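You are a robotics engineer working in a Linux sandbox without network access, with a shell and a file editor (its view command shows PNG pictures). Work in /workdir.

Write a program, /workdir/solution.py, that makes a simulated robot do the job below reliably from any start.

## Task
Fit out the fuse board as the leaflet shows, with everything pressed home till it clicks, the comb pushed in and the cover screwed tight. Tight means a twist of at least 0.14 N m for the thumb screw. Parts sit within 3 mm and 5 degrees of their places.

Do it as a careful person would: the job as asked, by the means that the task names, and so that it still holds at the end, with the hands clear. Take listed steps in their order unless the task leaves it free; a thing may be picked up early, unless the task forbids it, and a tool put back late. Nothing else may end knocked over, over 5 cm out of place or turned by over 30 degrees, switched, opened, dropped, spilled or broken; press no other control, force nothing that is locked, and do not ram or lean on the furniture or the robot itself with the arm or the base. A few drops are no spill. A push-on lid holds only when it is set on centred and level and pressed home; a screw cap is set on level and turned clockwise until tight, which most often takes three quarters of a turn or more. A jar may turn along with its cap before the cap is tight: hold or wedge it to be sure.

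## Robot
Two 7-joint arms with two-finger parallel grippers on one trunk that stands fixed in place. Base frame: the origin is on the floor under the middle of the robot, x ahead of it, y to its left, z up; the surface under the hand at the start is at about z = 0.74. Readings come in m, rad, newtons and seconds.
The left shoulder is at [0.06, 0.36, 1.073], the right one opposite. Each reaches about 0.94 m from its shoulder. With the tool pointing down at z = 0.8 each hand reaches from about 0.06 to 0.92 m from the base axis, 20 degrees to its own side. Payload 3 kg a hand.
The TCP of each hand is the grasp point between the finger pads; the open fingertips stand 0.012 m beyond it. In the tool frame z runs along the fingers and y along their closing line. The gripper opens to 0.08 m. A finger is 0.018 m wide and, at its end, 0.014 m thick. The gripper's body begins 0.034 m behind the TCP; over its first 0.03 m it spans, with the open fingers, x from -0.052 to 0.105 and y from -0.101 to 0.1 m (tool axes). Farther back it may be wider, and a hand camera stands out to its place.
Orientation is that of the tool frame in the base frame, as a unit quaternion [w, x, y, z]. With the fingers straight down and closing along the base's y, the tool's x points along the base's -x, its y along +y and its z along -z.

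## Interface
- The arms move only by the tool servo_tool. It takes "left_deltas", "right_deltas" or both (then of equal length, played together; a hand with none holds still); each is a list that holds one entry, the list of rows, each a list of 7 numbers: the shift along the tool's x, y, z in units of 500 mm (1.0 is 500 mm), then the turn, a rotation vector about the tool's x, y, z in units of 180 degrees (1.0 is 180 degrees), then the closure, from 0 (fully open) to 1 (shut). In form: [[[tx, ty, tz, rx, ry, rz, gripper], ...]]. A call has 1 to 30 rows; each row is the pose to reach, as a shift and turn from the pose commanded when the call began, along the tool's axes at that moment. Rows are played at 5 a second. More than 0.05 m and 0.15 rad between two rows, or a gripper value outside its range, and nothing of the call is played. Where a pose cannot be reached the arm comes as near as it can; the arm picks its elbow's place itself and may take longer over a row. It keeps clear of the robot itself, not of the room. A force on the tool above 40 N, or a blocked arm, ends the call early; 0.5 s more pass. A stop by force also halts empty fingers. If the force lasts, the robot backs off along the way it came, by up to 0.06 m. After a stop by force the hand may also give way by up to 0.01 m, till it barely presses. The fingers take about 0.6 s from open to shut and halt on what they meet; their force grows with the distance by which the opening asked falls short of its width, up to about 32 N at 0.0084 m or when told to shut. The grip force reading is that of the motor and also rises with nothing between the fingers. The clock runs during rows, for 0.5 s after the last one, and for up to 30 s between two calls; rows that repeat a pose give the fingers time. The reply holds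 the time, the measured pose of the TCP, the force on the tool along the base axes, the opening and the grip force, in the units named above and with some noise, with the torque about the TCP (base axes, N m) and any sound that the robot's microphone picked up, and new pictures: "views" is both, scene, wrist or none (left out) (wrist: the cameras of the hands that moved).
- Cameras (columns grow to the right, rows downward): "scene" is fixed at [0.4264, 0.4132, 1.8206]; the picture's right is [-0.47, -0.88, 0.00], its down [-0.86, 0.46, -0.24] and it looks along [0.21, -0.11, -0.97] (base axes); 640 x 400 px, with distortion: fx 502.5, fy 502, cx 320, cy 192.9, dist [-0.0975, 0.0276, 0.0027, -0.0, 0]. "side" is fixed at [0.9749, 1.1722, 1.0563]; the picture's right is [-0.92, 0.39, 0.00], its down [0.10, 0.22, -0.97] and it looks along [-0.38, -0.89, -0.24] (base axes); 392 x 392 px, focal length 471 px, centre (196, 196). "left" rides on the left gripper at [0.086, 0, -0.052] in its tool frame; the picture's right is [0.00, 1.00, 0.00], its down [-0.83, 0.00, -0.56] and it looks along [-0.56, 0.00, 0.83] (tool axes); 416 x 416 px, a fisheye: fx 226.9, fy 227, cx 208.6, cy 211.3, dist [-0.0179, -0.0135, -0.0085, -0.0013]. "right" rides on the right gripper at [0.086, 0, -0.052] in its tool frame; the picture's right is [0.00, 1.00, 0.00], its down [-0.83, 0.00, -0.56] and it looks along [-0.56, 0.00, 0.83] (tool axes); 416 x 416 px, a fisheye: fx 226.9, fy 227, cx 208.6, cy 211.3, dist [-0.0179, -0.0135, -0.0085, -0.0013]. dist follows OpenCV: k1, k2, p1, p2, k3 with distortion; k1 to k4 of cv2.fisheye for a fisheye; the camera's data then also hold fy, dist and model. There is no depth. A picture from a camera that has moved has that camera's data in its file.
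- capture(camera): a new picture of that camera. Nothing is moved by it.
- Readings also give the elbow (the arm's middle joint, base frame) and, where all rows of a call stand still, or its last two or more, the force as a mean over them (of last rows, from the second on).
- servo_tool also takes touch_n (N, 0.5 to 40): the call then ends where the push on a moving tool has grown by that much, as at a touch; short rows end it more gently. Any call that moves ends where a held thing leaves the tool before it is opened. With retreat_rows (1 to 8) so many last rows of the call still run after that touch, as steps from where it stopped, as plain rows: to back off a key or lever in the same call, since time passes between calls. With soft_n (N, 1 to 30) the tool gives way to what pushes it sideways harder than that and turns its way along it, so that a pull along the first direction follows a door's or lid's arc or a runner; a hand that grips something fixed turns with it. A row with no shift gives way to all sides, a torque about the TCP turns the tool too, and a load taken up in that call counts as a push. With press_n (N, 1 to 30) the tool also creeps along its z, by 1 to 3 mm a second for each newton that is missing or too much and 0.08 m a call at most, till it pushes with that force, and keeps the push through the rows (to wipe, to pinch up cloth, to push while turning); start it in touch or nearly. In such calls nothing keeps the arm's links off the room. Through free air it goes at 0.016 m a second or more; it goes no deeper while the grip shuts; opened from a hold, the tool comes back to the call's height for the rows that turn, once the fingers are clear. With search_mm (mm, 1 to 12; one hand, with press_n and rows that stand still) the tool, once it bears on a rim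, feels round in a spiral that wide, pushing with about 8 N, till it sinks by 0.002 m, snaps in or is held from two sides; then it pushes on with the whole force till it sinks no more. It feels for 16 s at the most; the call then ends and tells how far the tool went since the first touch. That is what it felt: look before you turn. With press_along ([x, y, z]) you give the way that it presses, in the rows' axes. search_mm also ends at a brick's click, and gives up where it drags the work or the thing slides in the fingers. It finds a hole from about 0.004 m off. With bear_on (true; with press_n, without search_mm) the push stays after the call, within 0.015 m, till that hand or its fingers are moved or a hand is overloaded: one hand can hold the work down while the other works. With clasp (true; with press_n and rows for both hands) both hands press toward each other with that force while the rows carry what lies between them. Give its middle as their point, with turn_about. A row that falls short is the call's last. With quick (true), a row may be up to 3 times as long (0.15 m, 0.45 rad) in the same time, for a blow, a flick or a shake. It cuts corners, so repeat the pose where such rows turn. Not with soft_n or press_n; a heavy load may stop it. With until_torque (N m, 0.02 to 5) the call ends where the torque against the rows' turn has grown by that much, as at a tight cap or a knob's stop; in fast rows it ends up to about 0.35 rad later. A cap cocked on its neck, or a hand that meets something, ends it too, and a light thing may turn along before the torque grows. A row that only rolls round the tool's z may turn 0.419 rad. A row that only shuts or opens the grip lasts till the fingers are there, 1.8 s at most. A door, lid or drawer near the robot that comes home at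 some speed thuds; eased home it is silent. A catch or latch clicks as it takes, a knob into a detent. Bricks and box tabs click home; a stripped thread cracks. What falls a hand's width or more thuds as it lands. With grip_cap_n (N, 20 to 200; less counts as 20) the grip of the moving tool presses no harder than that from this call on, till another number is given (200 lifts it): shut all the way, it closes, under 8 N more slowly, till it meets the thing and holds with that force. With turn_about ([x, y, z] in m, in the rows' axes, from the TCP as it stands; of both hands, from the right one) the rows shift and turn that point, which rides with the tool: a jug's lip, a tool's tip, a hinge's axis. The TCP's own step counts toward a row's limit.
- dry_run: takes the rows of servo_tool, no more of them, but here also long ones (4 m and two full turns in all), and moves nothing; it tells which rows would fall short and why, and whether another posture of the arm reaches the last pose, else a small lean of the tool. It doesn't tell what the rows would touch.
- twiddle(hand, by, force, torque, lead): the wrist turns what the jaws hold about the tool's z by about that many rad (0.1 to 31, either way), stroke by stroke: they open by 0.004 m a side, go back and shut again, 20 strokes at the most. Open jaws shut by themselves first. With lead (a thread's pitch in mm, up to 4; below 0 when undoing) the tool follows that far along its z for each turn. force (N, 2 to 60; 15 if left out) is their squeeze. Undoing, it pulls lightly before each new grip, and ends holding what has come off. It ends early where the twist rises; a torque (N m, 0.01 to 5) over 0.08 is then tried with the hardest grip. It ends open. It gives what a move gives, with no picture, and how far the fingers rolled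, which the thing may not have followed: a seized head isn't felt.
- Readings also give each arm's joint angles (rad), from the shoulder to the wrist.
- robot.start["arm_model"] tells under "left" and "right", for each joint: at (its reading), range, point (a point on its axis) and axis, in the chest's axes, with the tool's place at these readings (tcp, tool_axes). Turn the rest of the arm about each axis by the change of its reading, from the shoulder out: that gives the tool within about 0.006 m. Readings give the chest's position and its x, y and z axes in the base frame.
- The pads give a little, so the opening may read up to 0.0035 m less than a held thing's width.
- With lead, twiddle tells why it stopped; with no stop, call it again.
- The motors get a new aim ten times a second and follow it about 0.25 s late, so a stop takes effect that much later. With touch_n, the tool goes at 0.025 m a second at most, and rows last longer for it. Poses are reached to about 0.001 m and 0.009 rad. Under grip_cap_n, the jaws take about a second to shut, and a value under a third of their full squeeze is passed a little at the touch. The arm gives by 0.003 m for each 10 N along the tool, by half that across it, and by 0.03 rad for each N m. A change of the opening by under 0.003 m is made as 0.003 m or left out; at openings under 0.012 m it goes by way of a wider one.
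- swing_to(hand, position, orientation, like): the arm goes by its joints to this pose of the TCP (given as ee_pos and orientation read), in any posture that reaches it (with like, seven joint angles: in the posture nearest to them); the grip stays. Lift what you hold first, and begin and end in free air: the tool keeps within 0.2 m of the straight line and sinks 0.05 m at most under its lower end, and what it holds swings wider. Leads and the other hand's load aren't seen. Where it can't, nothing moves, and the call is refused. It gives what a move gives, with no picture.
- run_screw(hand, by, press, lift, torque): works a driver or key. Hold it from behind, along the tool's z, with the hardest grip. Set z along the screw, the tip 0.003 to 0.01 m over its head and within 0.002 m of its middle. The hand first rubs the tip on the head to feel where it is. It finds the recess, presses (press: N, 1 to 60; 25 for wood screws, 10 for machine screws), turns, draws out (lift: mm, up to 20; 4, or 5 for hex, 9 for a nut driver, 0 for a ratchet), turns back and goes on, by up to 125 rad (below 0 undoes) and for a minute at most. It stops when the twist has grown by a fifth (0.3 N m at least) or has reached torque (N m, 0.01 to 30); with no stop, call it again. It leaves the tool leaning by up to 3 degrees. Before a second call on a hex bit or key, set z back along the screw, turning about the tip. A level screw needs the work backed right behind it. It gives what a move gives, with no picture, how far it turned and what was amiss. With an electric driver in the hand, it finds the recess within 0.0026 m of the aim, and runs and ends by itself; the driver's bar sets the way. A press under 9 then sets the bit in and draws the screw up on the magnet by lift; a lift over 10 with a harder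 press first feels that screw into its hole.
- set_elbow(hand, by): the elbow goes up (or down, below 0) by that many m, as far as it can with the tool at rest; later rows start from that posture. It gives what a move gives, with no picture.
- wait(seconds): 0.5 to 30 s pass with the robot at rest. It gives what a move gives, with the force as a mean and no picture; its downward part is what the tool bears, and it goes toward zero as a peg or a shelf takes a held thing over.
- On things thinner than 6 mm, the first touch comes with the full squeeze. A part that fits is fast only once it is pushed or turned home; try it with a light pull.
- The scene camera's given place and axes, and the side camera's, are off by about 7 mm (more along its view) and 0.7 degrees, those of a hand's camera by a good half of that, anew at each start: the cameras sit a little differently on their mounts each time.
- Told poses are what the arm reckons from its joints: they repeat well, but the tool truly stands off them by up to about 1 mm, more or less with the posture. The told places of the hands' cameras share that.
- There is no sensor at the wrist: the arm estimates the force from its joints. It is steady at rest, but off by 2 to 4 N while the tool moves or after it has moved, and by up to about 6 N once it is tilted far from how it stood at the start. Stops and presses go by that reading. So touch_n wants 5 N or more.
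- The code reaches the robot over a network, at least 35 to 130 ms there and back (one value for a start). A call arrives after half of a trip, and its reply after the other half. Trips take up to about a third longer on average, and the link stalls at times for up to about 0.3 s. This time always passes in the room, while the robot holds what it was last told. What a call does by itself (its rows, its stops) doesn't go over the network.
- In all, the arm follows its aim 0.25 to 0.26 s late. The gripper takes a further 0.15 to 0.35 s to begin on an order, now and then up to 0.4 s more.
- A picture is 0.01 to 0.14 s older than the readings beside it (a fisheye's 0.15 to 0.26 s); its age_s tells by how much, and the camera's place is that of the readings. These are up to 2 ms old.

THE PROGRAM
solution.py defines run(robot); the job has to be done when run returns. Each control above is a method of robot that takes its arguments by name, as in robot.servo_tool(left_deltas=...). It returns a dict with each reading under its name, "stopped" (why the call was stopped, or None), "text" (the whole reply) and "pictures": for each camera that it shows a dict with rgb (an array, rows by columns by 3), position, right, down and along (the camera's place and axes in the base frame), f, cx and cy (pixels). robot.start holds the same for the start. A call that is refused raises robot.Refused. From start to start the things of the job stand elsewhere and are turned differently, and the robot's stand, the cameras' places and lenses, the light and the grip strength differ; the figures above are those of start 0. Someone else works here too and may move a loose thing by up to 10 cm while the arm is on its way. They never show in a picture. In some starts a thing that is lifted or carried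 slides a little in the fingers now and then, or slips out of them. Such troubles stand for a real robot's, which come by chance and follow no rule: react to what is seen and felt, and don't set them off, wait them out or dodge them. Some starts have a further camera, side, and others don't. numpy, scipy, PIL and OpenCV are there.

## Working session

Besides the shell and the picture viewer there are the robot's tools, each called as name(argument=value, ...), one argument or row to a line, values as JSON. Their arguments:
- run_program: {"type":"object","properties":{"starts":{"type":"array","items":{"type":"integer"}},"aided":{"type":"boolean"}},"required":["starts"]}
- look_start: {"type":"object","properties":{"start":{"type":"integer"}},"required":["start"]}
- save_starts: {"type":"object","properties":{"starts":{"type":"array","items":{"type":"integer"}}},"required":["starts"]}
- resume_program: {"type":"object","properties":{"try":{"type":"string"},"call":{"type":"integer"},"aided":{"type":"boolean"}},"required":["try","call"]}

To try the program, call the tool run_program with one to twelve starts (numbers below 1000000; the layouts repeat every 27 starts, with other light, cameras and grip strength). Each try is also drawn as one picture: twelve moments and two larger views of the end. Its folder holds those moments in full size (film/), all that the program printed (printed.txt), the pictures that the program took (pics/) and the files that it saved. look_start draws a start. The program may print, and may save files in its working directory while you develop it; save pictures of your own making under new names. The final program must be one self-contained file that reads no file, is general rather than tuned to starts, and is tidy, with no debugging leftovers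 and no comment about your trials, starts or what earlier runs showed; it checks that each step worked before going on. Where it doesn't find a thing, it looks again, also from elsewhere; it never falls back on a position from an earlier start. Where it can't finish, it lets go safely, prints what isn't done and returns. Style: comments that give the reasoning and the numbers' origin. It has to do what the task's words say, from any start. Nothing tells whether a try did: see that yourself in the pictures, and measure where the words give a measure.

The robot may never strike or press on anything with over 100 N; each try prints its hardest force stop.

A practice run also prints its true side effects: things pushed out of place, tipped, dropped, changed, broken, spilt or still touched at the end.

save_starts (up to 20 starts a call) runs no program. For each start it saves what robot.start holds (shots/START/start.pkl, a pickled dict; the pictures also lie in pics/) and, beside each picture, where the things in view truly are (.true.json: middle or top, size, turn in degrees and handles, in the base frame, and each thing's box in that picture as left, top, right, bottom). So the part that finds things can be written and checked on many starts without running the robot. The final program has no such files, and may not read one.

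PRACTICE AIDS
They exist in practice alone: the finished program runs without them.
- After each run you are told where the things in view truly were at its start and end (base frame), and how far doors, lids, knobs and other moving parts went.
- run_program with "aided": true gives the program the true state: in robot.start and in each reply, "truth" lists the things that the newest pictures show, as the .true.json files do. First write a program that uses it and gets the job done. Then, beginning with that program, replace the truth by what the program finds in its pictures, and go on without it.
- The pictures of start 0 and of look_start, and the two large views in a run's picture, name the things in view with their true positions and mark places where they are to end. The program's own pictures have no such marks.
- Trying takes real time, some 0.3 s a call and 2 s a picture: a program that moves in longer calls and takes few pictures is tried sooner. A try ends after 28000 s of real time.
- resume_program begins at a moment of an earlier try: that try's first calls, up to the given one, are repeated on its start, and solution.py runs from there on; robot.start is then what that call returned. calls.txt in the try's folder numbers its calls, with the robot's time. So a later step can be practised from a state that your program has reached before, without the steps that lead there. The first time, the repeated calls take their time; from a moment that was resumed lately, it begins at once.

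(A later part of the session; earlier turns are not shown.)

```bash
cd /workdir && ls -la . src dev && wc -l src/* && cat src/10_geometry.py src/20_shapes.py src/30_parts.py
```

```text
.:
total 40
drwxr-xr-x  8 agent agent 4096 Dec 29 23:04 .
drwxr-xr-x 22 root  root  4096 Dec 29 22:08 ..
drwxr-xr-x  2 agent agent 4096 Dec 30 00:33 dev
drwxr-xr-x  2 agent agent 4096 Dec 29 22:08 pics
drwxr-xr-x 34 agent agent 4096 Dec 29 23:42 runs
drwxr-xr-x 42 agent agent 4096 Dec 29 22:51 shots
-rw-r--r--  1 agent agent 5742 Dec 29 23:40 solution.py
drwxr-xr-x  2 agent agent 4096 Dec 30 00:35 src
drwxr-xr-x  3 agent agent 4096 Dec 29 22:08 start0

dev:
total 192
drwxr-xr-x 2 agent agent  4096 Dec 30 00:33 .
drwxr-xr-x 8 agent agent  4096 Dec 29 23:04 ..
-rw-r--r-- 1 agent agent  2022 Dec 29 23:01 ba0.py
-rw-r--r-- 1 agent agent  1895 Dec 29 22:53 base0.py
-rw-r--r-- 1 agent agent   176 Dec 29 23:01 cal0.npy
-rw-r--r-- 1 agent agent  3076 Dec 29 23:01 cam.py
-rw-r--r-- 1 agent agent   825 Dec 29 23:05 e1.py
-rw-r--r-- 1 agent agent  1074 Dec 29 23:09 e2.py
-rw-r--r-- 1 agent agent  1021 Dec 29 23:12 e3.py
-rw-r--r-- 1 agent agent  2315 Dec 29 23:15 e4.py
-rw-r--r-- 1 agent agent  2489 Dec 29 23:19 e5.py
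-rw-r--r-- 1 agent agent  1529 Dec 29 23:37 e6.py
-rw-r--r-- 1 agent agent  1265 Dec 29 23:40 e7.py
-rw-r--r-- 1 agent agent  1686 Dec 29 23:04 f1.py
-rw-r--r-- 1 agent agent  2318 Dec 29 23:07 f2.py
-rw-r--r-- 1 agent agent  1271 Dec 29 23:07 f3.py
-rw-r--r-- 1 agent agent  5287 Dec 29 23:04 fitlib.py
-rw-r--r-- 1 agent agent 37454 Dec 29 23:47 fits.pkl
-rw-r--r-- 1 agent agent  2858 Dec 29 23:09 hand1.py
-rw-r--r-- 1 agent agent  3157 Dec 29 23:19 hand2.py
-rw-r--r-- 1 agent agent   396 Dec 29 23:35 hs.py
-rw-r--r-- 1 agent agent   643 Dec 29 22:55 leaf.py
-rw-r--r-- 1 agent agent   449 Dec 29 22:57 leaf2.py
-rw-r--r-- 1 agent agent  1498 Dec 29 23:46 lib.py
-rw-r--r-- 1 agent agent   513 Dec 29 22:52 mont.py
-rw-r--r-- 1 agent agent   467 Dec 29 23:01 o1.py
-rw-r--r-- 1 agent agent   670 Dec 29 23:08 o2.py
-rw-r--r-- 1 agent agent   223 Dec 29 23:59 r5.sh
-rw-r--r-- 1 agent agent   709 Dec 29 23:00 show.py
-rw-r--r-- 1 agent agent   991 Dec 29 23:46 t1.py
-rw-r--r-- 1 agent agent   189 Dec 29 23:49 t2.py
-rw-r--r-- 1 agent agent  1257 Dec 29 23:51 t3.py
-rw-r--r-- 1 agent agent  1043 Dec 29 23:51 t4.py
-rw-r--r-- 1 agent agent  2391 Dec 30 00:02 t5.py
-rw-r--r-- 1 agent agent   521 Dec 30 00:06 t6.py
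-rw-r--r-- 1 agent agent  1158 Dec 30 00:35 t7.py
-rw-r--r-- 1 agent agent   851 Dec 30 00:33 t8.py
-rw-r--r-- 1 agent agent  1068 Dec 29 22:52 tab.py

src:
total 92
drwxr-xr-x 2 agent agent  4096 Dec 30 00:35 .
drwxr-xr-x 8 agent agent  4096 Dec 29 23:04 ..
-rw-r--r-- 1 agent agent  1455 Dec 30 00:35 10_geometry.py
-rw-r--r-- 1 agent agent  9010 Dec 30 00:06 20_shapes.py
-rw-r--r-- 1 agent agent  5560 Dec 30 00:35 30_parts.py
-rw-r--r-- 1 agent agent 11286 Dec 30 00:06 40_camera.py
-rw-r--r-- 1 agent agent 14701 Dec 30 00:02 50_search.py
-rw-r--r-- 1 agent agent  6071 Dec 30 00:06 60_arm.py
-rw-r--r-- 1 agent agent  7268 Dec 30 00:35 65_kit.py
-rw-r--r-- 1 agent agent  7720 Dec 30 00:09 70_scene.py
-rw-r--r-- 1 agent agent  5566 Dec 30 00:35 75_plan.py
   65 src/10_geometry.py
  181 src/20_shapes.py
  116 src/30_parts.py
  219 src/40_camera.py
  267 src/50_search.py
  114 src/60_arm.py
  155 src/65_kit.py
  157 src/70_scene.py
  116 src/75_plan.py
 1390 total
import collections
import functools
import itertools

import cv2
import numpy as np
from scipy import ndimage
from scipy.spatial.transform import Rotation

MM = 1e-3
DEG = np.pi / 180
UP = np.array([0.0, 0.0, 1.0])
BENCH = 0.74  # height of the bench top, from the task


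# --------------------------------------------------------------------------------------
# Poses: 4 x 4 matrices, in metres.
# --------------------------------------------------------------------------------------

def pose(position=(0, 0, 0), turn=(0, 0, 0)):
    """A pose from a position and a rotation vector or matrix."""
    T = np.eye(4)
    T[:3, :3] = turn if np.ndim(turn) == 2 else Rotation.from_rotvec(turn).as_matrix()
    T[:3, 3] = position
    return T


def shift(x=0.0, y=0.0, z=0.0):
    return pose((x, y, z))


def spin(x=0.0, y=0.0, z=0.0):
    return pose(turn=(x, y, z))


def inverse(T):
    return pose(-T[:3, :3].T @ T[:3, 3], T[:3, :3].T)


def apply(T, points):
    return np.asarray(points) @ T[:3, :3].T + T[:3, 3]


def turn_of(T):
    return Rotation.from_matrix(T[:3, :3]).as_rotvec()


def heading(T):
    return np.arctan2(T[1, 0], T[0, 0])


def wrap(angle):
    return (angle + np.pi) % (2 * np.pi) - np.pi


def apart(A, B):
    """Distance and angle between two poses."""
    D = inverse(A) @ B
    return np.linalg.norm(D[:3, 3]), np.linalg.norm(turn_of(D))


def unit(v):
    return v / (np.linalg.norm(v, axis=-1, keepdims=True) + 1e-12)


# --------------------------------------------------------------------------------------
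# Shapes: unions of painted convex solids, given in millimetres.
# --------------------------------------------------------------------------------------

# Median RGB of each material in the hand camera's pictures, once the bench's wood is scaled
# to its value here, and the spread of its warmth, greenness and brightness (see `tint`).
PAINTS = {
    "wood": ((120, 103, 80), (0.07, 0.025, 0.35)),
    "white": ((180, 181, 174), (0.05, 0.020, 0.33)),
    "case": ((103, 105, 106), (0.04, 0.020, 0.33)),
    "steel": ((89, 91, 90), (0.04, 0.020, 0.25)),
    "grey": ((71, 73, 75), (0.05, 0.020, 0.20)),
    "black": ((33, 33, 32), (0.09, 0.030, 0.28)),
    "blue": ((38, 67, 128), (0.35, 0.070, 0.30)),
    "green": ((44, 99, 59), (0.18, 0.180, 0.30)),
    "red": ((137, 40, 41), (0.25, 0.140, 0.28)),
    "yellow": ((171, 128, 26), (0.45, 0.180, 0.28)),
    "orange": ((182, 85, 28), (0.30, 0.100, 0.30)),
    "copper": ((96, 55, 31), (0.20, 0.050, 0.35)),
    "brass": ((94, 81, 56), (0.28, 0.090, 0.33)),
    "block": ((118, 86, 58), (0.08, 0.030, 0.30)),
}
PAINT = {name: i for i, name in enumerate(PAINTS)}
RGB, SPREAD = (np.array(column, np.float32) for column in zip(*PAINTS.values()))
LOG_RGB = np.log(RGB + 10)
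NOTHING = -1


def prism(outline, axis, low, high, paint, sharp=True):
    """A convex counter-clockwise outline drawn out along an axis (0, 1 or 2).

    The outline is in the two axes that follow that axis. Without `sharp`, the outline stands
    for a round one, whose lengthwise edges only count where they form the silhouette.
    """
    a = np.asarray(outline, float) * MM
    b = np.roll(a, -1, 0)
    order = np.argsort([(axis + 1) % 3, (axis + 2) % 3, axis])

    def lift(flat, level):
        return np.c_[flat, np.full(len(flat), level)][:, order]

    side = unit(np.c_[b[:, 1] - a[:, 1], a[:, 0] - b[:, 0]])
    normals = np.r_[lift(side, 0), [-np.eye(3)[axis], np.eye(3)[axis]]]
    offsets = np.r_[(side * a).sum(1), -low * MM, high * MM]
    starts = np.r_[lift(a, low * MM), lift(a, high * MM), lift(a, low * MM)]
    ends = np.r_[lift(b, low * MM), lift(b, high * MM), lift(a, high * MM)]
    if not sharp:
        starts, ends = starts[:-len(a)], ends[:-len(a)]
    return normals, offsets, starts, ends, PAINT[paint]


def block(xs, ys, zs, paint):
    (x0, x1), (y0, y1) = sorted(xs), sorted(ys)
    return prism([(x0, y0), (x1, y0), (x1, y1), (x0, y1)], 2, zs[0], zs[1], paint)


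def disc(x, y, radius, zs, paint, sides=12):
    turns = (np.arange(sides) + 0.5) * 2 * np.pi / sides
    outline = (x, y) + radius / np.cos(np.pi / sides) * np.c_[np.cos(turns), np.sin(turns)]
    return prism(outline, 2, zs[0], zs[1], paint, sharp=False)


def span(middle, width):
    return middle - width / 2, middle + width / 2


def inlay(level):
    """Heights of a thin solid that only repaints the face at this level."""
    return level - 0.5, level + 0.01


class Shape:
    """Convex solids with points along the edges of their union. Later solids repaint.

    `mark` is the paint that tells the shape from others of the same form.
    """

    def __init__(self, solids, step=3.0, mark=None):
        self.solids, self.mark = solids, PAINT.get(mark)
        self.paints = np.array([s[4] for s in solids])
        # Solids with equally many faces are worked on together.
        sizes = np.array([len(s[1]) for s in solids])
        self.groups = [(members, *(np.array([solids[i][k] for i in members], np.float32) for k in (0, 1)))
                       for members in (np.flatnonzero(sizes == size) for size in np.unique(sizes))]
        starts = np.concatenate([s[2] for s in solids])
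        ends = np.concatenate([s[3] for s in solids])
        self.corners = starts
        self.low, self.high = starts.min(0), starts.max(0)
        self.middle = (self.low + self.high) / 2
        self.radius = np.linalg.norm(self.high - self.middle)

        lengths = np.linalg.norm(ends - starts, axis=1)
        counts = np.where(lengths < 0.8 * MM, 0, np.maximum(1, lengths // (step * MM))).astype(int)
        edge = np.repeat(np.arange(len(counts)), counts)
        share = np.concatenate([(np.arange(n) + 0.5) / n for n in counts if n])
        points = starts[edge] + (ends - starts)[edge] * share[:, None]
        along = unit(ends - starts)[edge]
        # A true edge has air beside it, and either a crease or a change of paint.
        u = unit(np.cross(along, (0.31, 0.57, 0.76)))
        v = np.cross(along, u)
        ring = np.array([self.paint_at(points + 0.15 * MM * (np.cos(t) * u + np.sin(t) * v))
                         for t in np.arange(12) * np.pi / 6])
        air = (ring == NOTHING).sum(0)
        mixed = ring.max(0) != np.where(ring == NOTHING, 99, ring).min(0)
        keep = np.flatnonzero((air > 0) & ((abs(air - 6) > 1) | mixed))
        self.points, self.along = points[keep], along[keep]

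    def skin(self):
        """Points all over the outside, their paints, and the sides from which they show."""
        found = []
        step = np.clip(self.radius / 25, 1 * MM, 4 * MM)
        for axis, side in itertools.product(range(3), (-1, 1)):
            ranges = [np.arange(a + step / 2, b, step) for a, b in zip(self.low, self.high)]
            ranges[axis] = self.middle[axis:axis + 1]
            facing = side * np.eye(3)[axis]
            eye = self.middle + 5 * facing
            rays = unit(np.stack(np.meshgrid(*ranges), -1).reshape(-1, 3) - eye)
            depth, paint = self.cast(eye, rays)
            hit = paint != NOTHING
            found.append((eye + rays[hit] * depth[hit, None], paint[hit], np.tile(facing, (hit.sum(), 1))))
        order = np.random.default_rng(0).permutation(sum(len(f[0]) for f in found))
        return [np.concatenate(column)[order] for column in zip(*found)]

    def distances(self, points):
        """A lower bound of each point's distance from each solid; below zero inside it."""
        points = np.ascontiguousarray(points.T, np.float32)
        result = np.empty((len(self.solids), points.shape[1]), np.float32)
        for members, normals, offsets in self.groups:
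            result[members] = (normals @ points - offsets[..., None]).max(1)
        return result

    def paint_at(self, points):
        """The paint at each point (in the shape's frame), NOTHING in the air."""
        inside = self.distances(points)[::-1] <= 0
        return np.where(inside.any(0), self.paints[::-1][inside.argmax(0)], NOTHING)

    def cast(self, origin, rays):
        """Depth and paint of the first solid that each ray meets (in the shape's frame)."""
        rays = np.ascontiguousarray(rays.T, np.float32)
        depths = np.empty((len(self.solids), rays.shape[1]), np.float32)
        for members, normals, offsets in self.groups:
            # In terms of 1 / depth, a ray is inside a solid from the last face that looks at
            # the origin to the first one that does not.
            room = (offsets - normals @ np.float32(origin) + np.float32(1e-9))[..., None]
            nearness = (normals / room) @ rays
            enter = (nearness + np.where(room < 0, 0, np.inf).astype(np.float32)).min(1)
            leave = (nearness - np.where(room < 0, np.inf, 0).astype(np.float32)).max(1)
            depths[members] = np.where(enter > np.maximum(leave, 0), 1 / (enter + 1e-9), np.inf)
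        depth = depths.min(0)
        return depth, np.where(np.isfinite(depth), self.paints[depths.argmin(0)], NOTHING)


def cast(things, origin, rays):
    """Depth, paint and index of the nearest of several (shape, pose) along each ray."""
    depth = np.full(len(rays), np.inf)
    paint = np.full(len(rays), NOTHING)
    owner = np.full(len(rays), -1)
    for i, (shape, T) in enumerate(things):
        to_middle = apply(T, shape.middle) - origin
        tangent = to_middle @ to_middle - shape.radius ** 2
        near = np.flatnonzero(rays @ to_middle > (np.sqrt(tangent) if tangent > 0 else -np.inf))
        if len(near):
            d, p = shape.cast(apply(inverse(T), origin), rays[near] @ T[:3, :3])
            wins = d < depth[near]
            near = near[wins]
            depth[near], paint[near], owner[near] = d[wins], p[wins], i
    return depth, paint, owner


def clearance(shape, T, things, limit=20 * MM):
    """A lower bound of the gap between a shape and several (shape, pose), up to the limit."""
    for other, X in things:
        if np.linalg.norm(apply(T, shape.middle) - apply(X, other.middle)) < shape.radius + other.radius + limit:
            D = inverse(X) @ T
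            for solid, points in ((other, apply(D, shape.points)), (shape, apply(inverse(D), other.points))):
                points = points[((points > solid.low - limit) & (points < solid.high + limit)).all(1)]
                limit = min(limit, solid.distances(points).min(initial=limit))
                if limit < -2 * MM:
                    return limit
    return limit


# --------------------------------------------------------------------------------------
# The kit. Sizes are in millimetres and come from fitting these solids to close pictures.
# Each part's origin is the middle of its foot. The box has x along its rail, y to its back.
# --------------------------------------------------------------------------------------

PITCH = 17.8  # of the ways on the rail
CORNERS = [(-118, -83), (118, 83), (118, -83), (-118, 83)]  # screw posts, crosswise
RACK_HOLES = (-63, -21, 21, 63)
SIDES = (-1, 1)


def way(number):
    return (number - 6.5) * PITCH


def box_shape():
    solids = [block((-130, 130), (-95, 95), (0, 4), "case"),
              block((-130, 130), (-95, -92), (0, 33.5), "case"),
              block((-130, 130), (92, 95), (0, 8.5), "case"),
              block((-22.3, 22.3), (92, 95), (0, 33.5), "case"),
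              block((-107.4, 107.4), (-17.7, 17.7), (1, 11.3), "steel")]
    for side, colour in zip(SIDES, ("blue", "green")):
        solids += [block((side * 130, side * 127), (-95, 95), (0, 33.5), "case"),
                   block((side * 77.7, side * 130), (92, 95), (0, 33.5), "case"),
                   block((side * 107.4, side * 112), (-15, 15), (0.1, 23.2), "case")]
        for end in SIDES:
            x = side * 52
            solids += [block(span(x, 92.8), (66 + end * 10.1, 66 + end * 6), (1, 7), colour),
                       block((x + end * 46.4, x + end * 42.5), span(66, 20.2), (1, 7), colour)]
    for x, y in CORNERS:
        solids += [block(span(x, 16.4), span(y, 16.4), (0.1, 54), "case"),
                   disc(x, y, 7.1, (1, 62), "case"), disc(x, y, 3.2, inlay(62), "brass", 8)]
    solids += [block(span(way(k), 9.8), span(0, 4.7), inlay(11.3), "black") for k in range(1, 13)]
    solids += [block(span(x, 4.2), (-78, -43.3), (1, 25.4), "case") for x in (-35.7, 53.4)]
    return Shape(solids, 4)


def breaker_shape(colour, ways):
    width = ways * PITCH - 0.35
    toggle = [(-14.6, 67.4), (0.8, 67.4), (-9.9, 75.3), (-16.7, 75.3)]
    solids = [block(span(0, width), (-41, 41), (5.5, 49.3), "white"),
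              block(span(0, width), (-22.4, 22.4), (49.3, 67.4), "white"),
              prism(toggle, 0, *span(0, width - 4.5), colour),
              block(span(0, width - 2.3), (14.3, 20.2), inlay(67.4), colour)]
    for end in SIDES:
        solids.append(block(span(0, width), (end * 17.9, end * 41), (0, 5.5), "white"))
        for x in (np.arange(ways) - (ways - 1) / 2) * PITCH:
            solids += [disc(x, end * 32, 2.7, inlay(49.3), "grey", 8),
                       block(span(x, 9), (end * 40.5, end * 41.01), (24.6, 31.2), "grey")]
    return Shape(solids, 2.5, colour)


def bar_shape(colour):
    return Shape([block(span(0, 85), span(0, 12), (0, 15), colour),
                  block(span(0, 80.3), span(0, 8.2), (1, 22.5), "brass")], 2, colour)


def plate_shape():
    return Shape([block(span(0, 55), span(0, 5), (0, 25.5), "black")]
                 + [block(span(0, 64), (s * 1.85, s * 5.5), (0, 25.5), "black") for s in SIDES], 2)


def comb_shape():
    return Shape([block(span(0, 123.5), (-10.1, -2.4), (0, 16), "orange")]
                 + [block(span(k * PITCH, 3.6), (-9, 9.5), (6.7, 9.3), "copper") for k in range(-3, 4)], 2)


def plug_shape():
    return Shape([block(span(0, 17.1), span(0, 44.5), (0, 17), "white"),
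                  block(span(0, 17.1), span(0, 51.6), (5, 7), "white")], 1.5)


def cover_shape():
    solids = []
    for s in SIDES:
        solids += [block((-130, 130), (s * 22.6, s * 95), (28, 31), "white"),
                   block((s * 107.2, s * 130), (-95, 95), (28, 31), "white"),
                   block((s * 127, s * 130), (-95, 95), (0, 31), "white"),
                   block((-130, 130), (s * 92, s * 95), (0, 31), "white"),
                   block((s * 113, s * 124.7), (-21, 21), (31, 47), "white")]
    solids += [disc(x, y, 2.6, inlay(31), "black", 8) for x, y in CORNERS]
    return Shape(solids + [block(span(0, 213.6), (35.3, 52.5), inlay(31), "black")], 4)


def screw_shape():
    return Shape([disc(0, 0, 2, (0, 21), "steel", 8), disc(0, 0, 9.8, (20, 31.2), "black", 16)], 1.5)


def rack_shape(screws=()):
    """The block that the screws stand in. It is nearly the bench's colour: their knobs show it."""
    knobs = [disc(x, 0, 9.8, (25.2, 36.4), "black") for x in screws]
    return Shape([block(span(0, 164), span(0, 44), (0, 20.6), "block")] + knobs, mark="black" if knobs else None)


def leaflet_shape():
    """A board of 424 x 300 mm that leans back by 28 degrees, with the room for its prop."""
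    back, top = 300 * np.sin(28 * DEG), 300 * np.cos(28 * DEG)
    return Shape([prism([(0, 0), (4, 0), (back + 4, top), (back, top + 2)], 0, -212, 212, "white")], 8)


@functools.lru_cache(maxsize=None)
def hand_shape(opening, with_camera=True):
    """The gripper in its tool frame: the task's figures, and the other camera's view of it."""
    solids = [block((-32, 32), (-102, 102), (-126, -34), "white"),
              block((-53, -30), (-18, 18), (-86, -40), "black"),
              block((30, 106), (-18, 18), (-96, -44), "black") if with_camera else
              block((30, 70), (-18, 18), (-96, -60), "black"),
              disc(0, 0, 48, (-260, -100), "white")]
    half = opening / 2
    for side in SIDES:
        finger = [(half, -36), (half + 26.5, -36), (half + 26.5, -20), (half + 14.5, 12), (half, 12)]
        outline = [(side * y, z) for y, z in finger][::side]
        solids.append(prism(outline, 0, -9.2, 9.2, "black"))
    return Shape(solids, 3)
```

```bash
cd /workdir && cat src/40_camera.py src/50_search.py
```

```text
# --------------------------------------------------------------------------------------
# The hand camera.
# --------------------------------------------------------------------------------------

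def tint(rgb):
    """Warmth, greenness and brightness, as logarithms: shading changes only the last."""
    red, green, blue = np.moveaxis(np.log(rgb + 10), -1, 0)
    return np.stack([red - blue, green - (red + blue) / 2, (red + green + blue) / 3], -1)


class Camera:
    """The fisheye lens, and what is learnt about the camera's seat and its colour cast."""

    def __init__(self, picture):
        self.focal = np.array([picture["f"], picture["fy"]])
        self.centre = np.array([picture["cx"], picture["cy"]])
        self.size = picture["rgb"].shape[0]
        # The lens law as a table; it is only trusted out to 62 degrees from the axis.
        self.angles = np.linspace(0, 62 * DEG, 400)
        self.radii = self.angles * (1 + sum(k * self.angles ** (2 * i + 2)
                                            for i, k in enumerate(picture["dist"])))
        self.error = np.eye(4)
        self.gain = np.ones(3, np.float32)
        self.masks = {}
        # Searching is done on a coarse grid of every second pixel.
        self.coarse = self.size // 2
        self.grid = np.dstack(np.meshgrid(*[np.arange(self.coarse) * 2.0] * 2)).reshape(-1, 2)
        self.grid_rays = self.rays(self.grid)

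    def pixels(self, points):
        """Pixels of points in the camera's frame; far outside the picture for unseen ones."""
        sideways = np.hypot(points[..., 0], points[..., 1]) + 1e-12
        radius = np.interp(np.arctan2(sideways, points[..., 2]), self.angles, self.radii, right=9)
        return self.centre + self.focal * points[..., :2] * (radius / sideways)[..., None]

    def rays(self, pixels):
        flat = (pixels - self.centre) / self.focal
        radius = np.hypot(flat[..., :1], flat[..., 1:]) + 1e-12
        angle = np.interp(radius, self.radii, self.angles)
        return np.concatenate([flat / radius * np.sin(angle), np.cos(angle)], -1)


class View:
    """One picture of the hand camera."""

    def __init__(self, camera, picture, tool, opening):
        self.camera, self.tool, self.opening = camera, tool, opening
        self.rgb = np.asarray(picture["rgb"], np.float32)
        u, _, v = np.linalg.svd(np.transpose([picture["right"], picture["down"], picture["along"]]))
        self.told = pose(picture["position"], u @ v)

    @property
    def pose(self):
        return self.told @ self.camera.error

    def smooth(self):
        """The picture at the coarse grid's pixels, with less grain."""
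        return cv2.GaussianBlur(self.rgb, (0, 0), 0.7)[::2, ::2].reshape(-1, 3)

    def match(self):
        """For each paint and coarse pixel: 1 if no paint fits it better, down to 0."""
        colour = tint(self.smooth * self.camera.gain)
        # A pixel that is washed out has lost its colour: it is white, whatever the gain.
        colour[self.smooth.min(1) > 235] = tint(RGB[PAINT["white"]])
        misfit = np.square((colour - tint(RGB)[:, None]) / SPREAD[:, None]).sum(2)
        cost = 3 * np.log1p(misfit / 6) + 0.3 * np.log(SPREAD / SPREAD[0]).sum(1)[:, None]
        # A colour that is far from every paint, like the floor's, fits none.
        return np.exp(np.minimum(cost.min(0), 2.2) - cost)

    def edginess(self):
        """For each coarse pixel: 1 on a clear edge, 0 on an even surface."""
        level = cv2.GaussianBlur(np.log(self.rgb + 10), (0, 0), 0.8)
        slope = np.hypot(cv2.Sobel(level, -1, 1, 0), cv2.Sobel(level, -1, 0, 1)).mean(2) / 8
        return cv2.dilate(np.clip((slope - 0.015) / 0.04, 0, 1), np.ones((3, 3)))[::2, ::2].ravel()

    def sight(self):
        """How far each pixel sees before it meets the hand; 0 outside the lens's circle."""
        camera = self.camera
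        key = round(self.opening / MM), camera.error.round(4).tobytes()
        if key not in camera.masks:
            hand = hand_shape(key[0], False), inverse(self.pose) @ self.tool
            depth = cast([hand], np.zeros(3), camera.grid_rays)[0]
            depth[np.linalg.norm(camera.grid - camera.centre, axis=1) > 0.535 * camera.size] = 0
            depth = depth.reshape(camera.coarse, -1).astype(np.float32).repeat(2, 0).repeat(2, 1)
            camera.masks[key] = np.pad(cv2.erode(depth, np.ones((5, 5)))[3:-3, 3:-3], 3)
        return camera.masks[key]

    def find(self, points):
        """Pixels and distances of points in the camera's frame, and which ones are in sight."""
        pixels = self.camera.pixels(points)
        whole = np.clip(pixels + 0.5, 0, self.camera.size - 1).astype(int)
        distance = np.linalg.norm(points, axis=-1)
        return pixels, distance, self.sight()[whole[..., 1], whole[..., 0]] > distance


def sample(image, pixels):
    flat = pixels.reshape(len(pixels), -1, 2).astype(np.float32)
    return cv2.remap(image, flat, None, cv2.INTER_LINEAR).reshape(*pixels.shape[:-1], -1)


# --------------------------------------------------------------------------------------
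# Fitting a shape's edges to pictures.
# --------------------------------------------------------------------------------------

class Edges:
    """The edge points of a shape that one picture should show, with their expected contrast."""

    def __init__(self, view, shape, T, others):
        self.view = view
        to_camera = inverse(view.pose)
        points = apply(to_camera @ T, shape.points)
        pixels, distance, seen = view.find(points)
        step = shape.along @ (to_camera @ T)[:3, :3].T * distance[:, None] * 1e-3
        along = view.camera.pixels(points + step) - pixels
        # Edges that point at the camera have no usable direction in the picture.
        keep = np.flatnonzero(seen & (np.linalg.norm(along, axis=1) > 0.3e-3 * view.camera.focal[0]))
        along = unit(along[keep])
        across = along[:, ::-1] * (1, -1)
        rays = view.camera.rays(pixels[keep] + across * np.array([0, -0.7, 0.7])[:, None, None])
        things = [(s, to_camera @ X) for s, X in [(shape, T), *others]]
        depth, paint, _ = (a.reshape(3, -1) for a in cast(things, np.zeros(3), rays.reshape(-1, 3)))
        shown = depth[0] > distance[keep] - 0.5 * MM
        paint = np.where(paint == NOTHING, PAINT["wood"], paint)[:, shown]
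        self.points = shape.points[keep[shown]]
        self.along, self.across = along[shown], across[shown]
        # Shading changes brightness by a third or so, hence only more than that is expected.
        contrast = LOG_RGB[paint[2]] - LOG_RGB[paint[1]]
        contrast -= np.clip(contrast.mean(1, keepdims=True), -0.3, 0.3)
        self.signed = np.linalg.norm(contrast, axis=1) > 0.12
        self.contrast = unit(contrast)

    def measure(self, T, reach):
        """Per point: the offset in pixels to the picture's edge, that edge's weight, and how
        the offset changes with a shift of the point in the base frame."""
        view = self.view
        camera_pose = view.pose
        points = apply(inverse(camera_pose) @ T, self.points)
        pixels = view.camera.pixels(points)
        steps = np.arange(-reach - 1, reach + 1.01, 0.5)
        strip = (pixels[:, None, None] + steps[:, None, None] * self.across[:, None, None]
                 + np.array([-1.2, 0, 1.2])[:, None] * self.along[:, None, None])
        profile = sample(view.rgb, strip).mean(2)
        slope = (profile[:, 2:] - profile[:, :-2]) / (0.85 * profile.mean(1, keepdims=True) + 25)
        response = np.where(self.signed[:, None], np.einsum("nsc,nc->ns", slope, self.contrast),
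                            0.6 * np.linalg.norm(slope, axis=2))
        before, middle, after = response[:, :-2], response[:, 1:-1], response[:, 2:]
        peaks = np.where((middle >= before) & (middle > after), middle, 0)
        steps = steps[2:-2]
        best = np.arange(len(peaks)), (peaks * np.exp(-(steps / reach) ** 2)).argmax(1)
        bend = 2 * middle[best] - before[best] - after[best] + 1e-9
        offset = steps[best[1]] + 0.25 * np.clip((after[best] - before[best]) / bend, -1, 1)
        weight = np.clip((peaks[best] - 0.02) / 0.1, 0, 1)
        moved = view.camera.pixels(points[:, None] + 1e-5 * camera_pose[:3, :3]) - pixels[:, None]
        return offset, weight, np.einsum("nkc,nc->nk", moved, self.across) / 1e-5


def twist_rows(points, gradient, frame):
    """Change of each offset with a small shift and turn of the points in the given frame."""
    gradient = gradient @ frame[:3, :3]
    return np.c_[gradient, np.cross(apply(inverse(frame), points), gradient)]


def robust(offset, weight, reach):
    """Weights for least squares: edges are good to about 0.8 px, and stray ones fade out."""
    return weight / (1 + (offset / (0.3 * reach)) ** 2) / 0.8 ** 2


# How far a pose may move in a fit (x, y, z in m, then turns in rad).
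LYING = (0.02, 0.02, 1e-5, 1e-5, 1e-5, 0.3)
LOOSE = (0.02, 0.02, 0.02, 0.3, 0.3, 0.3)


def fit(shape, T, views, others=(), slack=LYING, frame=None, reaches=(4, 3, 2, 1.5, 1.5)):
    """The pose near T that lays the shape's edges on those of the pictures.

    `slack` holds in `frame`: the base's axes at the shape's middle, unless one is given.
    """
    frame = pose(apply(T, shape.middle)) if frame is None else frame
    prior = np.diag(1 / np.square(slack))
    start, change = T, np.zeros(6)
    for round_, reach in enumerate(reaches):
        if round_ % 2 == 0:
            edges = [e for e in (Edges(v, shape, T, others) for v in views) if len(e.points)]
        normal, pull = prior.copy(), -prior @ change
        for e in edges:
            offset, weight, gradient = e.measure(T, reach)
            rows = twist_rows(apply(T, e.points), gradient, frame)
            weight = robust(offset, weight, reach)
            normal += rows.T @ (rows * weight[:, None])
            pull += rows.T @ (weight * offset)
        change += np.linalg.solve(normal, pull)
        T = frame @ pose(change[:3], change[3:]) @ inverse(frame) @ start
    return T


def calibrate(camera, shape, T, views, others=()):
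    """Finds the camera's true seat together with the pose of a level thing seen from all sides."""
    # The task gives the seat's error as about 4 mm and 0.4 degrees.
    prior = np.diag(1 / np.square([0.02, 0.02, 0.01, 1e-5, 1e-5, 0.1] + [0.004] * 3 + [0.007] * 3))
    for reach in (8, 8, 6, 4, 3, 2, 2, 1.5, 1.5):
        frame = pose(T[:3, 3])
        normal = prior.copy()
        pull = -prior @ np.r_[np.zeros(6), camera.error[:3, 3], turn_of(camera.error)]
        for view in views:
            e = Edges(view, shape, T, others)
            if len(e.points):
                offset, weight, gradient = e.measure(T, reach)
                points = apply(T, e.points)
                rows = np.c_[twist_rows(points, gradient, frame), -twist_rows(points, gradient, view.pose)]
                weight = robust(offset, weight, reach)
                normal += rows.T @ (rows * weight[:, None])
                pull += rows.T @ (weight * offset)
        change = np.linalg.solve(normal, pull)
        T = frame @ pose(change[:3], change[3:6]) @ inverse(frame) @ T
        camera.error = camera.error @ pose(change[6:9], change[9:])
    return T


# --------------------------------------------------------------------------------------
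# Finding things. A pose is good when it explains pixels that the known things do not.
# --------------------------------------------------------------------------------------

EDGE = len(PAINTS)  # an edge in the picture is treated like one more paint
FACES = [spin(), spin(x=np.pi), spin(x=np.pi / 2), spin(x=-np.pi / 2), spin(y=np.pi / 2), spin(y=-np.pi / 2)]


def slants(count=90):
    """Turns that bring evenly spread sides of a thing to the top (a Fibonacci spiral)."""
    return [spin(y=np.arccos(1 - 2 * (k + 0.5) / count)) @ spin(z=2.39996 * k) for k in range(count)]


def balance(camera, views):
    """Sets the camera's gains so that the bench's wood, the commonest warm colour, looks usual."""
    rgb = np.concatenate([v.smooth[v.sight()[::2, ::2].ravel() > 1][::3] for v in views])
    colour = tint(rgb)
    warm = (colour[:, 0] > 0.2) & (colour[:, 2] > 4.3)
    for _ in range(4):
        warm = (abs(colour - np.median(colour[warm], 0)) < (0.08, 0.04, 0.5)).all(1)
    # From high up the hand shades the bench less, and the wood looks a tenth brighter.
    camera.gain = 1.1 * RGB[PAINT["wood"]] / np.median(rgb[warm], 0)


class Layer:
    """One view on the coarse grid, with what the known things should look like in it."""

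    def __init__(self, view):
        self.view, self.pose = view, view.pose
        self.eye = self.pose[:3, 3]
        self.rays = view.camera.grid_rays @ self.pose[:3, :3].T
        self.match = view.match()
        self.edges = view.edginess()
        self.sight = view.sight()[::2, ::2].ravel()
        self.depth = (self.eye[2] - BENCH + 4 * MM) / np.maximum(-self.rays[:, 2], 1e-3)
        self.explained = self.match[PAINT["wood"]].copy()

    def explain(self, shape, T):
        depth, paint, _ = cast([(shape, T)], self.eye, self.rays)
        near = np.flatnonzero(depth < self.depth)
        self.depth[near], self.explained[near] = depth[near], self.match[paint[near], near]
        # The thing's own edges are no sign of another thing.
        index, distance = self.lookup(apply(T, shape.points))
        known = np.zeros((self.view.camera.coarse,) * 2, np.uint8)
        known.flat[index[distance < self.depth[index] + 6 * MM]] = 1
        self.edges = self.edges * (1 - 0.8 * cv2.dilate(known, np.ones((3, 3))).ravel())

    def lookup(self, points):
        """The coarse pixel of each point, and its distance: endless where it is out of sight."""
        camera = self.view.camera
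        local = apply(inverse(self.pose).astype(np.float32), points)
        pixels = np.clip(camera.pixels(local) / 2 + 0.5, 0, camera.coarse - 1).astype(np.int32)
        index = pixels[..., 1] * camera.coarse + pixels[..., 0]
        distance = np.sqrt(np.einsum("...k,...k", local, local))
        return index, np.where(distance < self.sight[index], distance, np.inf)

    def news(self, paint):
        """How much better this paint explains each pixel than the known things do."""
        return self.edges if paint == EDGE else self.match[paint] - 0.7 * self.explained


class Bench:
    """A map of the bench top around the box: where the pictures show wood at its height."""

    STEP, SIZE = 10 * MM, 120

    def __init__(self, search, box):
        size = self.SIZE, self.SIZE
        self.low = box[:2, 3] - self.STEP * self.SIZE / 2
        cells = np.indices(size).reshape(2, -1).T * self.STEP + self.low
        self.points = np.c_[cells, np.full(len(cells), BENCH)]
        wood, seen = np.zeros((2, len(cells)))
        for layer in search.layers:
            index, distance = layer.lookup(self.points)
            shows = distance < np.minimum(layer.depth[index], 0.8)
            wood += shows * layer.match[PAINT["wood"], index]
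            seen += shows
        share = wood / (seen + 0.3)
        # Things hide parts of the top, so its outline is the rectangle with the most wood in it.
        votes = (share - 0.3) * (seen > 0)
        _, self.frame, self.halves = max((self.rectangle(votes, shift(*box[:3, 3]) @ spin(z=yaw))
                                          for yaw in np.arange(90) * DEG), key=lambda r: r[0])
        # Closing takes out the splashes of paint.
        bare = ndimage.binary_closing(share.reshape(size) > 0.6, iterations=2)
        self.room = ndimage.distance_transform_edt(bare).ravel() * self.STEP

    def rectangle(self, votes, frame):
        """Moves one side after the other to where the rectangle holds the most votes."""
        places = apply(inverse(frame), self.points)[:, :2]
        limits = np.array([[0.15, 0.15], [0.15, 0.15]])
        for _, axis, end in itertools.product(range(3), (0, 1), (0, 1)):
            limits[end, axis] = 1
            within = ((-places < limits[0]) & (places < limits[1])).all(1)
            outward = places[within, axis] * (2 * end - 1)
            order = outward.argsort()
            sums = votes[within][order].cumsum()
            limits[end, axis] = outward[order][sums.argmax()]
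        return sums.max(), frame @ shift(*(limits[1] - limits[0]) / 2), limits.mean(0)

    def margin(self, points):
        """How far inside the bench's edge each point is."""
        offsets = (points[..., :2] - self.frame[:2, 3]) @ self.frame[:2, :2]
        return (self.halves - abs(offsets)).min(-1)


class Search:
    """Looks for things in a set of pictures, given the (shape, pose) of those already known."""

    def __init__(self, views, known=()):
        self.layers = [Layer(view) for view in views]
        self.known = []
        for shape, T in known:
            self.explain(shape, T)

    def explain(self, shape, T):
        self.known.append((shape, T))
        for layer in self.layers:
            layer.explain(shape, T)

    def nearest(self, point, count=5):
        """The layers that show this point from closest by."""
        distances = [float(layer.lookup(point)[1]) for layer in self.layers]
        return [self.layers[i] for i in np.argsort(distances)[:count] if distances[i] < 1]

    def set_region(self, low, high, step):
        """Lays a grid of voxels over a part of the bench, and notes where each one shows."""
        self.low, self.step = np.array([*low[:2], BENCH]), step
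        self.counts = np.ceil((np.array(high) - self.low) / step).astype(int)
        voxels = np.indices(self.counts[::-1], np.float32).reshape(3, -1)[::-1].T * step + self.low
        self.shown = []
        for layer in self.layers:
            index, distance = layer.lookup(voxels.astype(np.float32))
            seen = np.flatnonzero(distance < 0.65).astype(np.int32)
            self.shown.append((seen, index[seen].astype(np.uint16), distance[seen].astype(np.float32)))

    def volumes(self, paints):
        """Per paint, the news at each voxel: the mean over the views, near ones counting more."""
        sums = np.zeros((len(paints), self.counts.prod()), np.float32)
        total = np.full(self.counts.prod(), 0.5, np.float32)
        for layer, (seen, index, distance) in zip(self.layers, self.shown):
            weight = (distance < layer.depth[index] + self.step) / distance
            total[seen] += weight
            for row, paint in zip(sums, paints):
                row[seen] += weight * layer.news(paint)[index]
        return dict(zip(paints, (sums / total).reshape(-1, *self.counts[::-1])))

    def template(self, shape, slant):
        """(paint, weight of each point, points about the shape's middle) for a slanted shape."""
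        points, paints, facing = shape.skin
        shows = facing @ slant[2, :3] > -0.5
        shares = np.bincount(paints[shows]) / shows.sum()
        weights = np.sqrt(shares) * (shares > 0.01)
        groups = [(p, weights[p] / weights.sum(), points[shows & (paints == p)][:int(15 + 50 * shares[p])])
                  for p in np.flatnonzero(weights)]
        # Without air around it, a shape would fit anywhere inside a larger thing of its colour.
        around = shape.points + 2.5 * self.step * unit((shape.points - shape.middle))
        around = around[shape.distances(around).min(0) > self.step]
        groups += [(shares.argmax(), -0.6, around[::len(around) // 50 + 1]),
                   (EDGE, 0.4, shape.points[::len(shape.points) // 50 + 1])]
        return [(p, w / len(points), (points - shape.middle) @ slant[:3, :3].T) for p, w, points in groups]

    def guesses(self, shape, slants, levels, allowed, count, crowd):
        """The best few poses by the voxels' news, for all turns about the vertical."""
        step, found = self.step, []
        templates = [self.template(shape, slant) for slant in slants]
        volumes = self.volumes(sorted({group[0] for template in templates for group in template}))
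        pad = int(np.linalg.norm(shape.high - shape.middle) / step) + 3
        padded = {p: np.pad(v, ((0, 2 * pad + levels), (pad, pad), (pad, pad))) for p, v in volumes.items()}
        nx, ny, _ = self.counts
        xs, ys = np.meshgrid(*(self.low[k] + step * np.arange(self.counts[k]) for k in (0, 1)))
        forbidden = np.where(allowed(np.dstack([xs, ys])), 0, -9).astype(np.float32)
        turns = 18 if len(slants) > 10 else int(np.clip(4 * shape.radius / step, 24, 72))
        for slant, template in zip(slants, templates):
            height = -((shape.corners - shape.middle) @ slant[2, :3]).min()
            for yaw in np.arange(turns) * 2 * np.pi / turns:
                turn = spin(z=yaw)
                score = np.tile(forbidden, (levels, 1, 1))
                for paint, weight, points in template:
                    cells = np.rint((apply(turn, points) + height * UP) / step).astype(int) + (pad, pad, 0)
                    score += weight * sum(padded[paint][z:z + levels, y:y + ny, x:x + nx]
                                          for x, y, z in np.maximum(cells, 0).tolist())
                for _ in range(4):
                    z, y, x = np.unravel_index(score.argmax(), score.shape)
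                    middle = self.low + step * np.array([x, y, z]) + height * UP
                    found.append((score[z, y, x], shift(*middle) @ turn @ slant @ shift(*-shape.middle)))
                    score[:, max(y - pad // 2, 0):y + pad // 2 + 1, max(x - pad // 2, 0):x + pad // 2 + 1] = -9
        # No single place may take up all the guesses.
        chosen, middles = [], np.zeros((0, 3))
        for _, T in sorted(found, key=lambda f: -f[0]):
            middle = apply(T, shape.middle)
            if len(chosen) < count and (np.linalg.norm(middles - middle, axis=1) < shape.radius).sum() < count / crowd:
                chosen.append(T)
                middles = np.r_[middles, [middle]]
        return chosen

    def colour_gain(self, shape, T):
        """How much of its outline the shape explains anew, and whether its mark fits (0 to 1).

        Small coloured patches tell the parts apart, so they count for more than their area.
        """
        gains, areas = np.zeros((2, len(PAINTS)))
        marks, surroundings = [np.full(4, 0.4)], [np.zeros(4)]
        main = np.bincount(shape.skin[1]).argmax()
        for layer in self.nearest(apply(T, shape.middle)):
            depth, paint, _ = cast([(shape, T)], layer.eye, layer.rays)
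            covered = np.flatnonzero(depth < layer.sight)
            shown = covered[depth[covered] < layer.depth[covered] + 2 * MM]
            match = layer.match[paint[shown], shown]
            weight = depth[shown]
            areas += np.bincount(paint[covered], depth[covered], len(PAINTS))
            gains += np.bincount(paint[shown], weight * (match - 0.7 * layer.explained[shown]), len(PAINTS))
            marks.append(match[paint[shown] == shape.mark])
            outline = (depth < layer.sight).reshape(layer.view.camera.coarse, -1).astype(np.uint8)
            ring = (cv2.dilate(outline, np.ones((7, 7))) > cv2.dilate(outline, np.ones((3, 3)))).ravel()
            ring = np.flatnonzero(ring & (layer.sight > 1))
            surroundings.append(np.maximum(layer.match[main, ring] - layer.explained[ring], 0))
        weights = np.sqrt(areas) + 1e-9
        gain = (gains / weights).sum() / weights.sum() - 0.7 * np.concatenate(surroundings).mean()
        return gain, min(1, np.concatenate(marks).mean() / 0.4)

    def edge_support(self, shape, T):
        """The share of the shape's visible edges that the pictures show within a pixel."""
        supported, count = 0, 5
        for layer in self.nearest(apply(T, shape.middle)):
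            edges = Edges(layer.view, shape, T, self.known)
            if len(edges.points):
                offset, weight, _ = edges.measure(T, 2)
                supported += (weight * np.exp(-offset ** 2)).sum()
                count += len(weight)
        return supported / count

    def refine(self, shape, T, slack, reaches=(6, 4, 3, 2, 1.5)):
        views = [layer.view for layer in self.nearest(apply(T, shape.middle))]
        return fit(shape, T, views, self.known, slack, reaches=reaches)

    def polish(self, shape, T, axes):
        """Shifts and turns the shape in ever smaller steps for as long as its colours fit better."""
        best = np.prod(self.colour_gain(shape, T))
        for size in shape.radius * np.array([0.16, 0.08, 0.04, 0.02]):
            for axis, sign in itertools.product(axes * 2, (-1, 1)):
                change = np.eye(6)[axis] * sign * size
                for _ in range(4):
                    middle = shift(*apply(T, shape.middle))
                    moved = middle @ pose(change[:3], change[3:] / shape.radius) @ inverse(middle) @ T
                    gain = np.prod(self.colour_gain(shape, moved))
                    if gain <= best:
                        break
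                    best, T = gain, moved
        return T

    def merit(self, shape, T):
        gain, marked = self.colour_gain(shape, T)
        return (gain + self.edge_support(shape, T)) * marked

    def find(self, shape, slants, allowed, levels=1):
        """The merit and the pose of the best place for this shape."""
        guesses = self.guesses(shape, slants, levels, allowed, 40 * min(levels, 3), 4 if levels == 1 else 2)
        guesses.sort(key=lambda T: -np.prod(self.colour_gain(shape, T)))
        slack, axes = (LYING, [0, 1, 5]) if levels == 1 else (LOOSE, [0, 1, 2, 3, 4, 5])
        fitted = [self.refine(shape, T, slack) for T in guesses[:4 * min(levels, 3)]]
        found = [(self.merit(shape, T), T) for T in fitted]
        if max(f[0] for f in found) < 1:
            fitted = [self.refine(shape, self.polish(shape, T, axes), slack) for T in guesses[:2]]
            found += [(self.merit(shape, T), T) for T in fitted]
        return max(found, key=lambda f: f[0])
```

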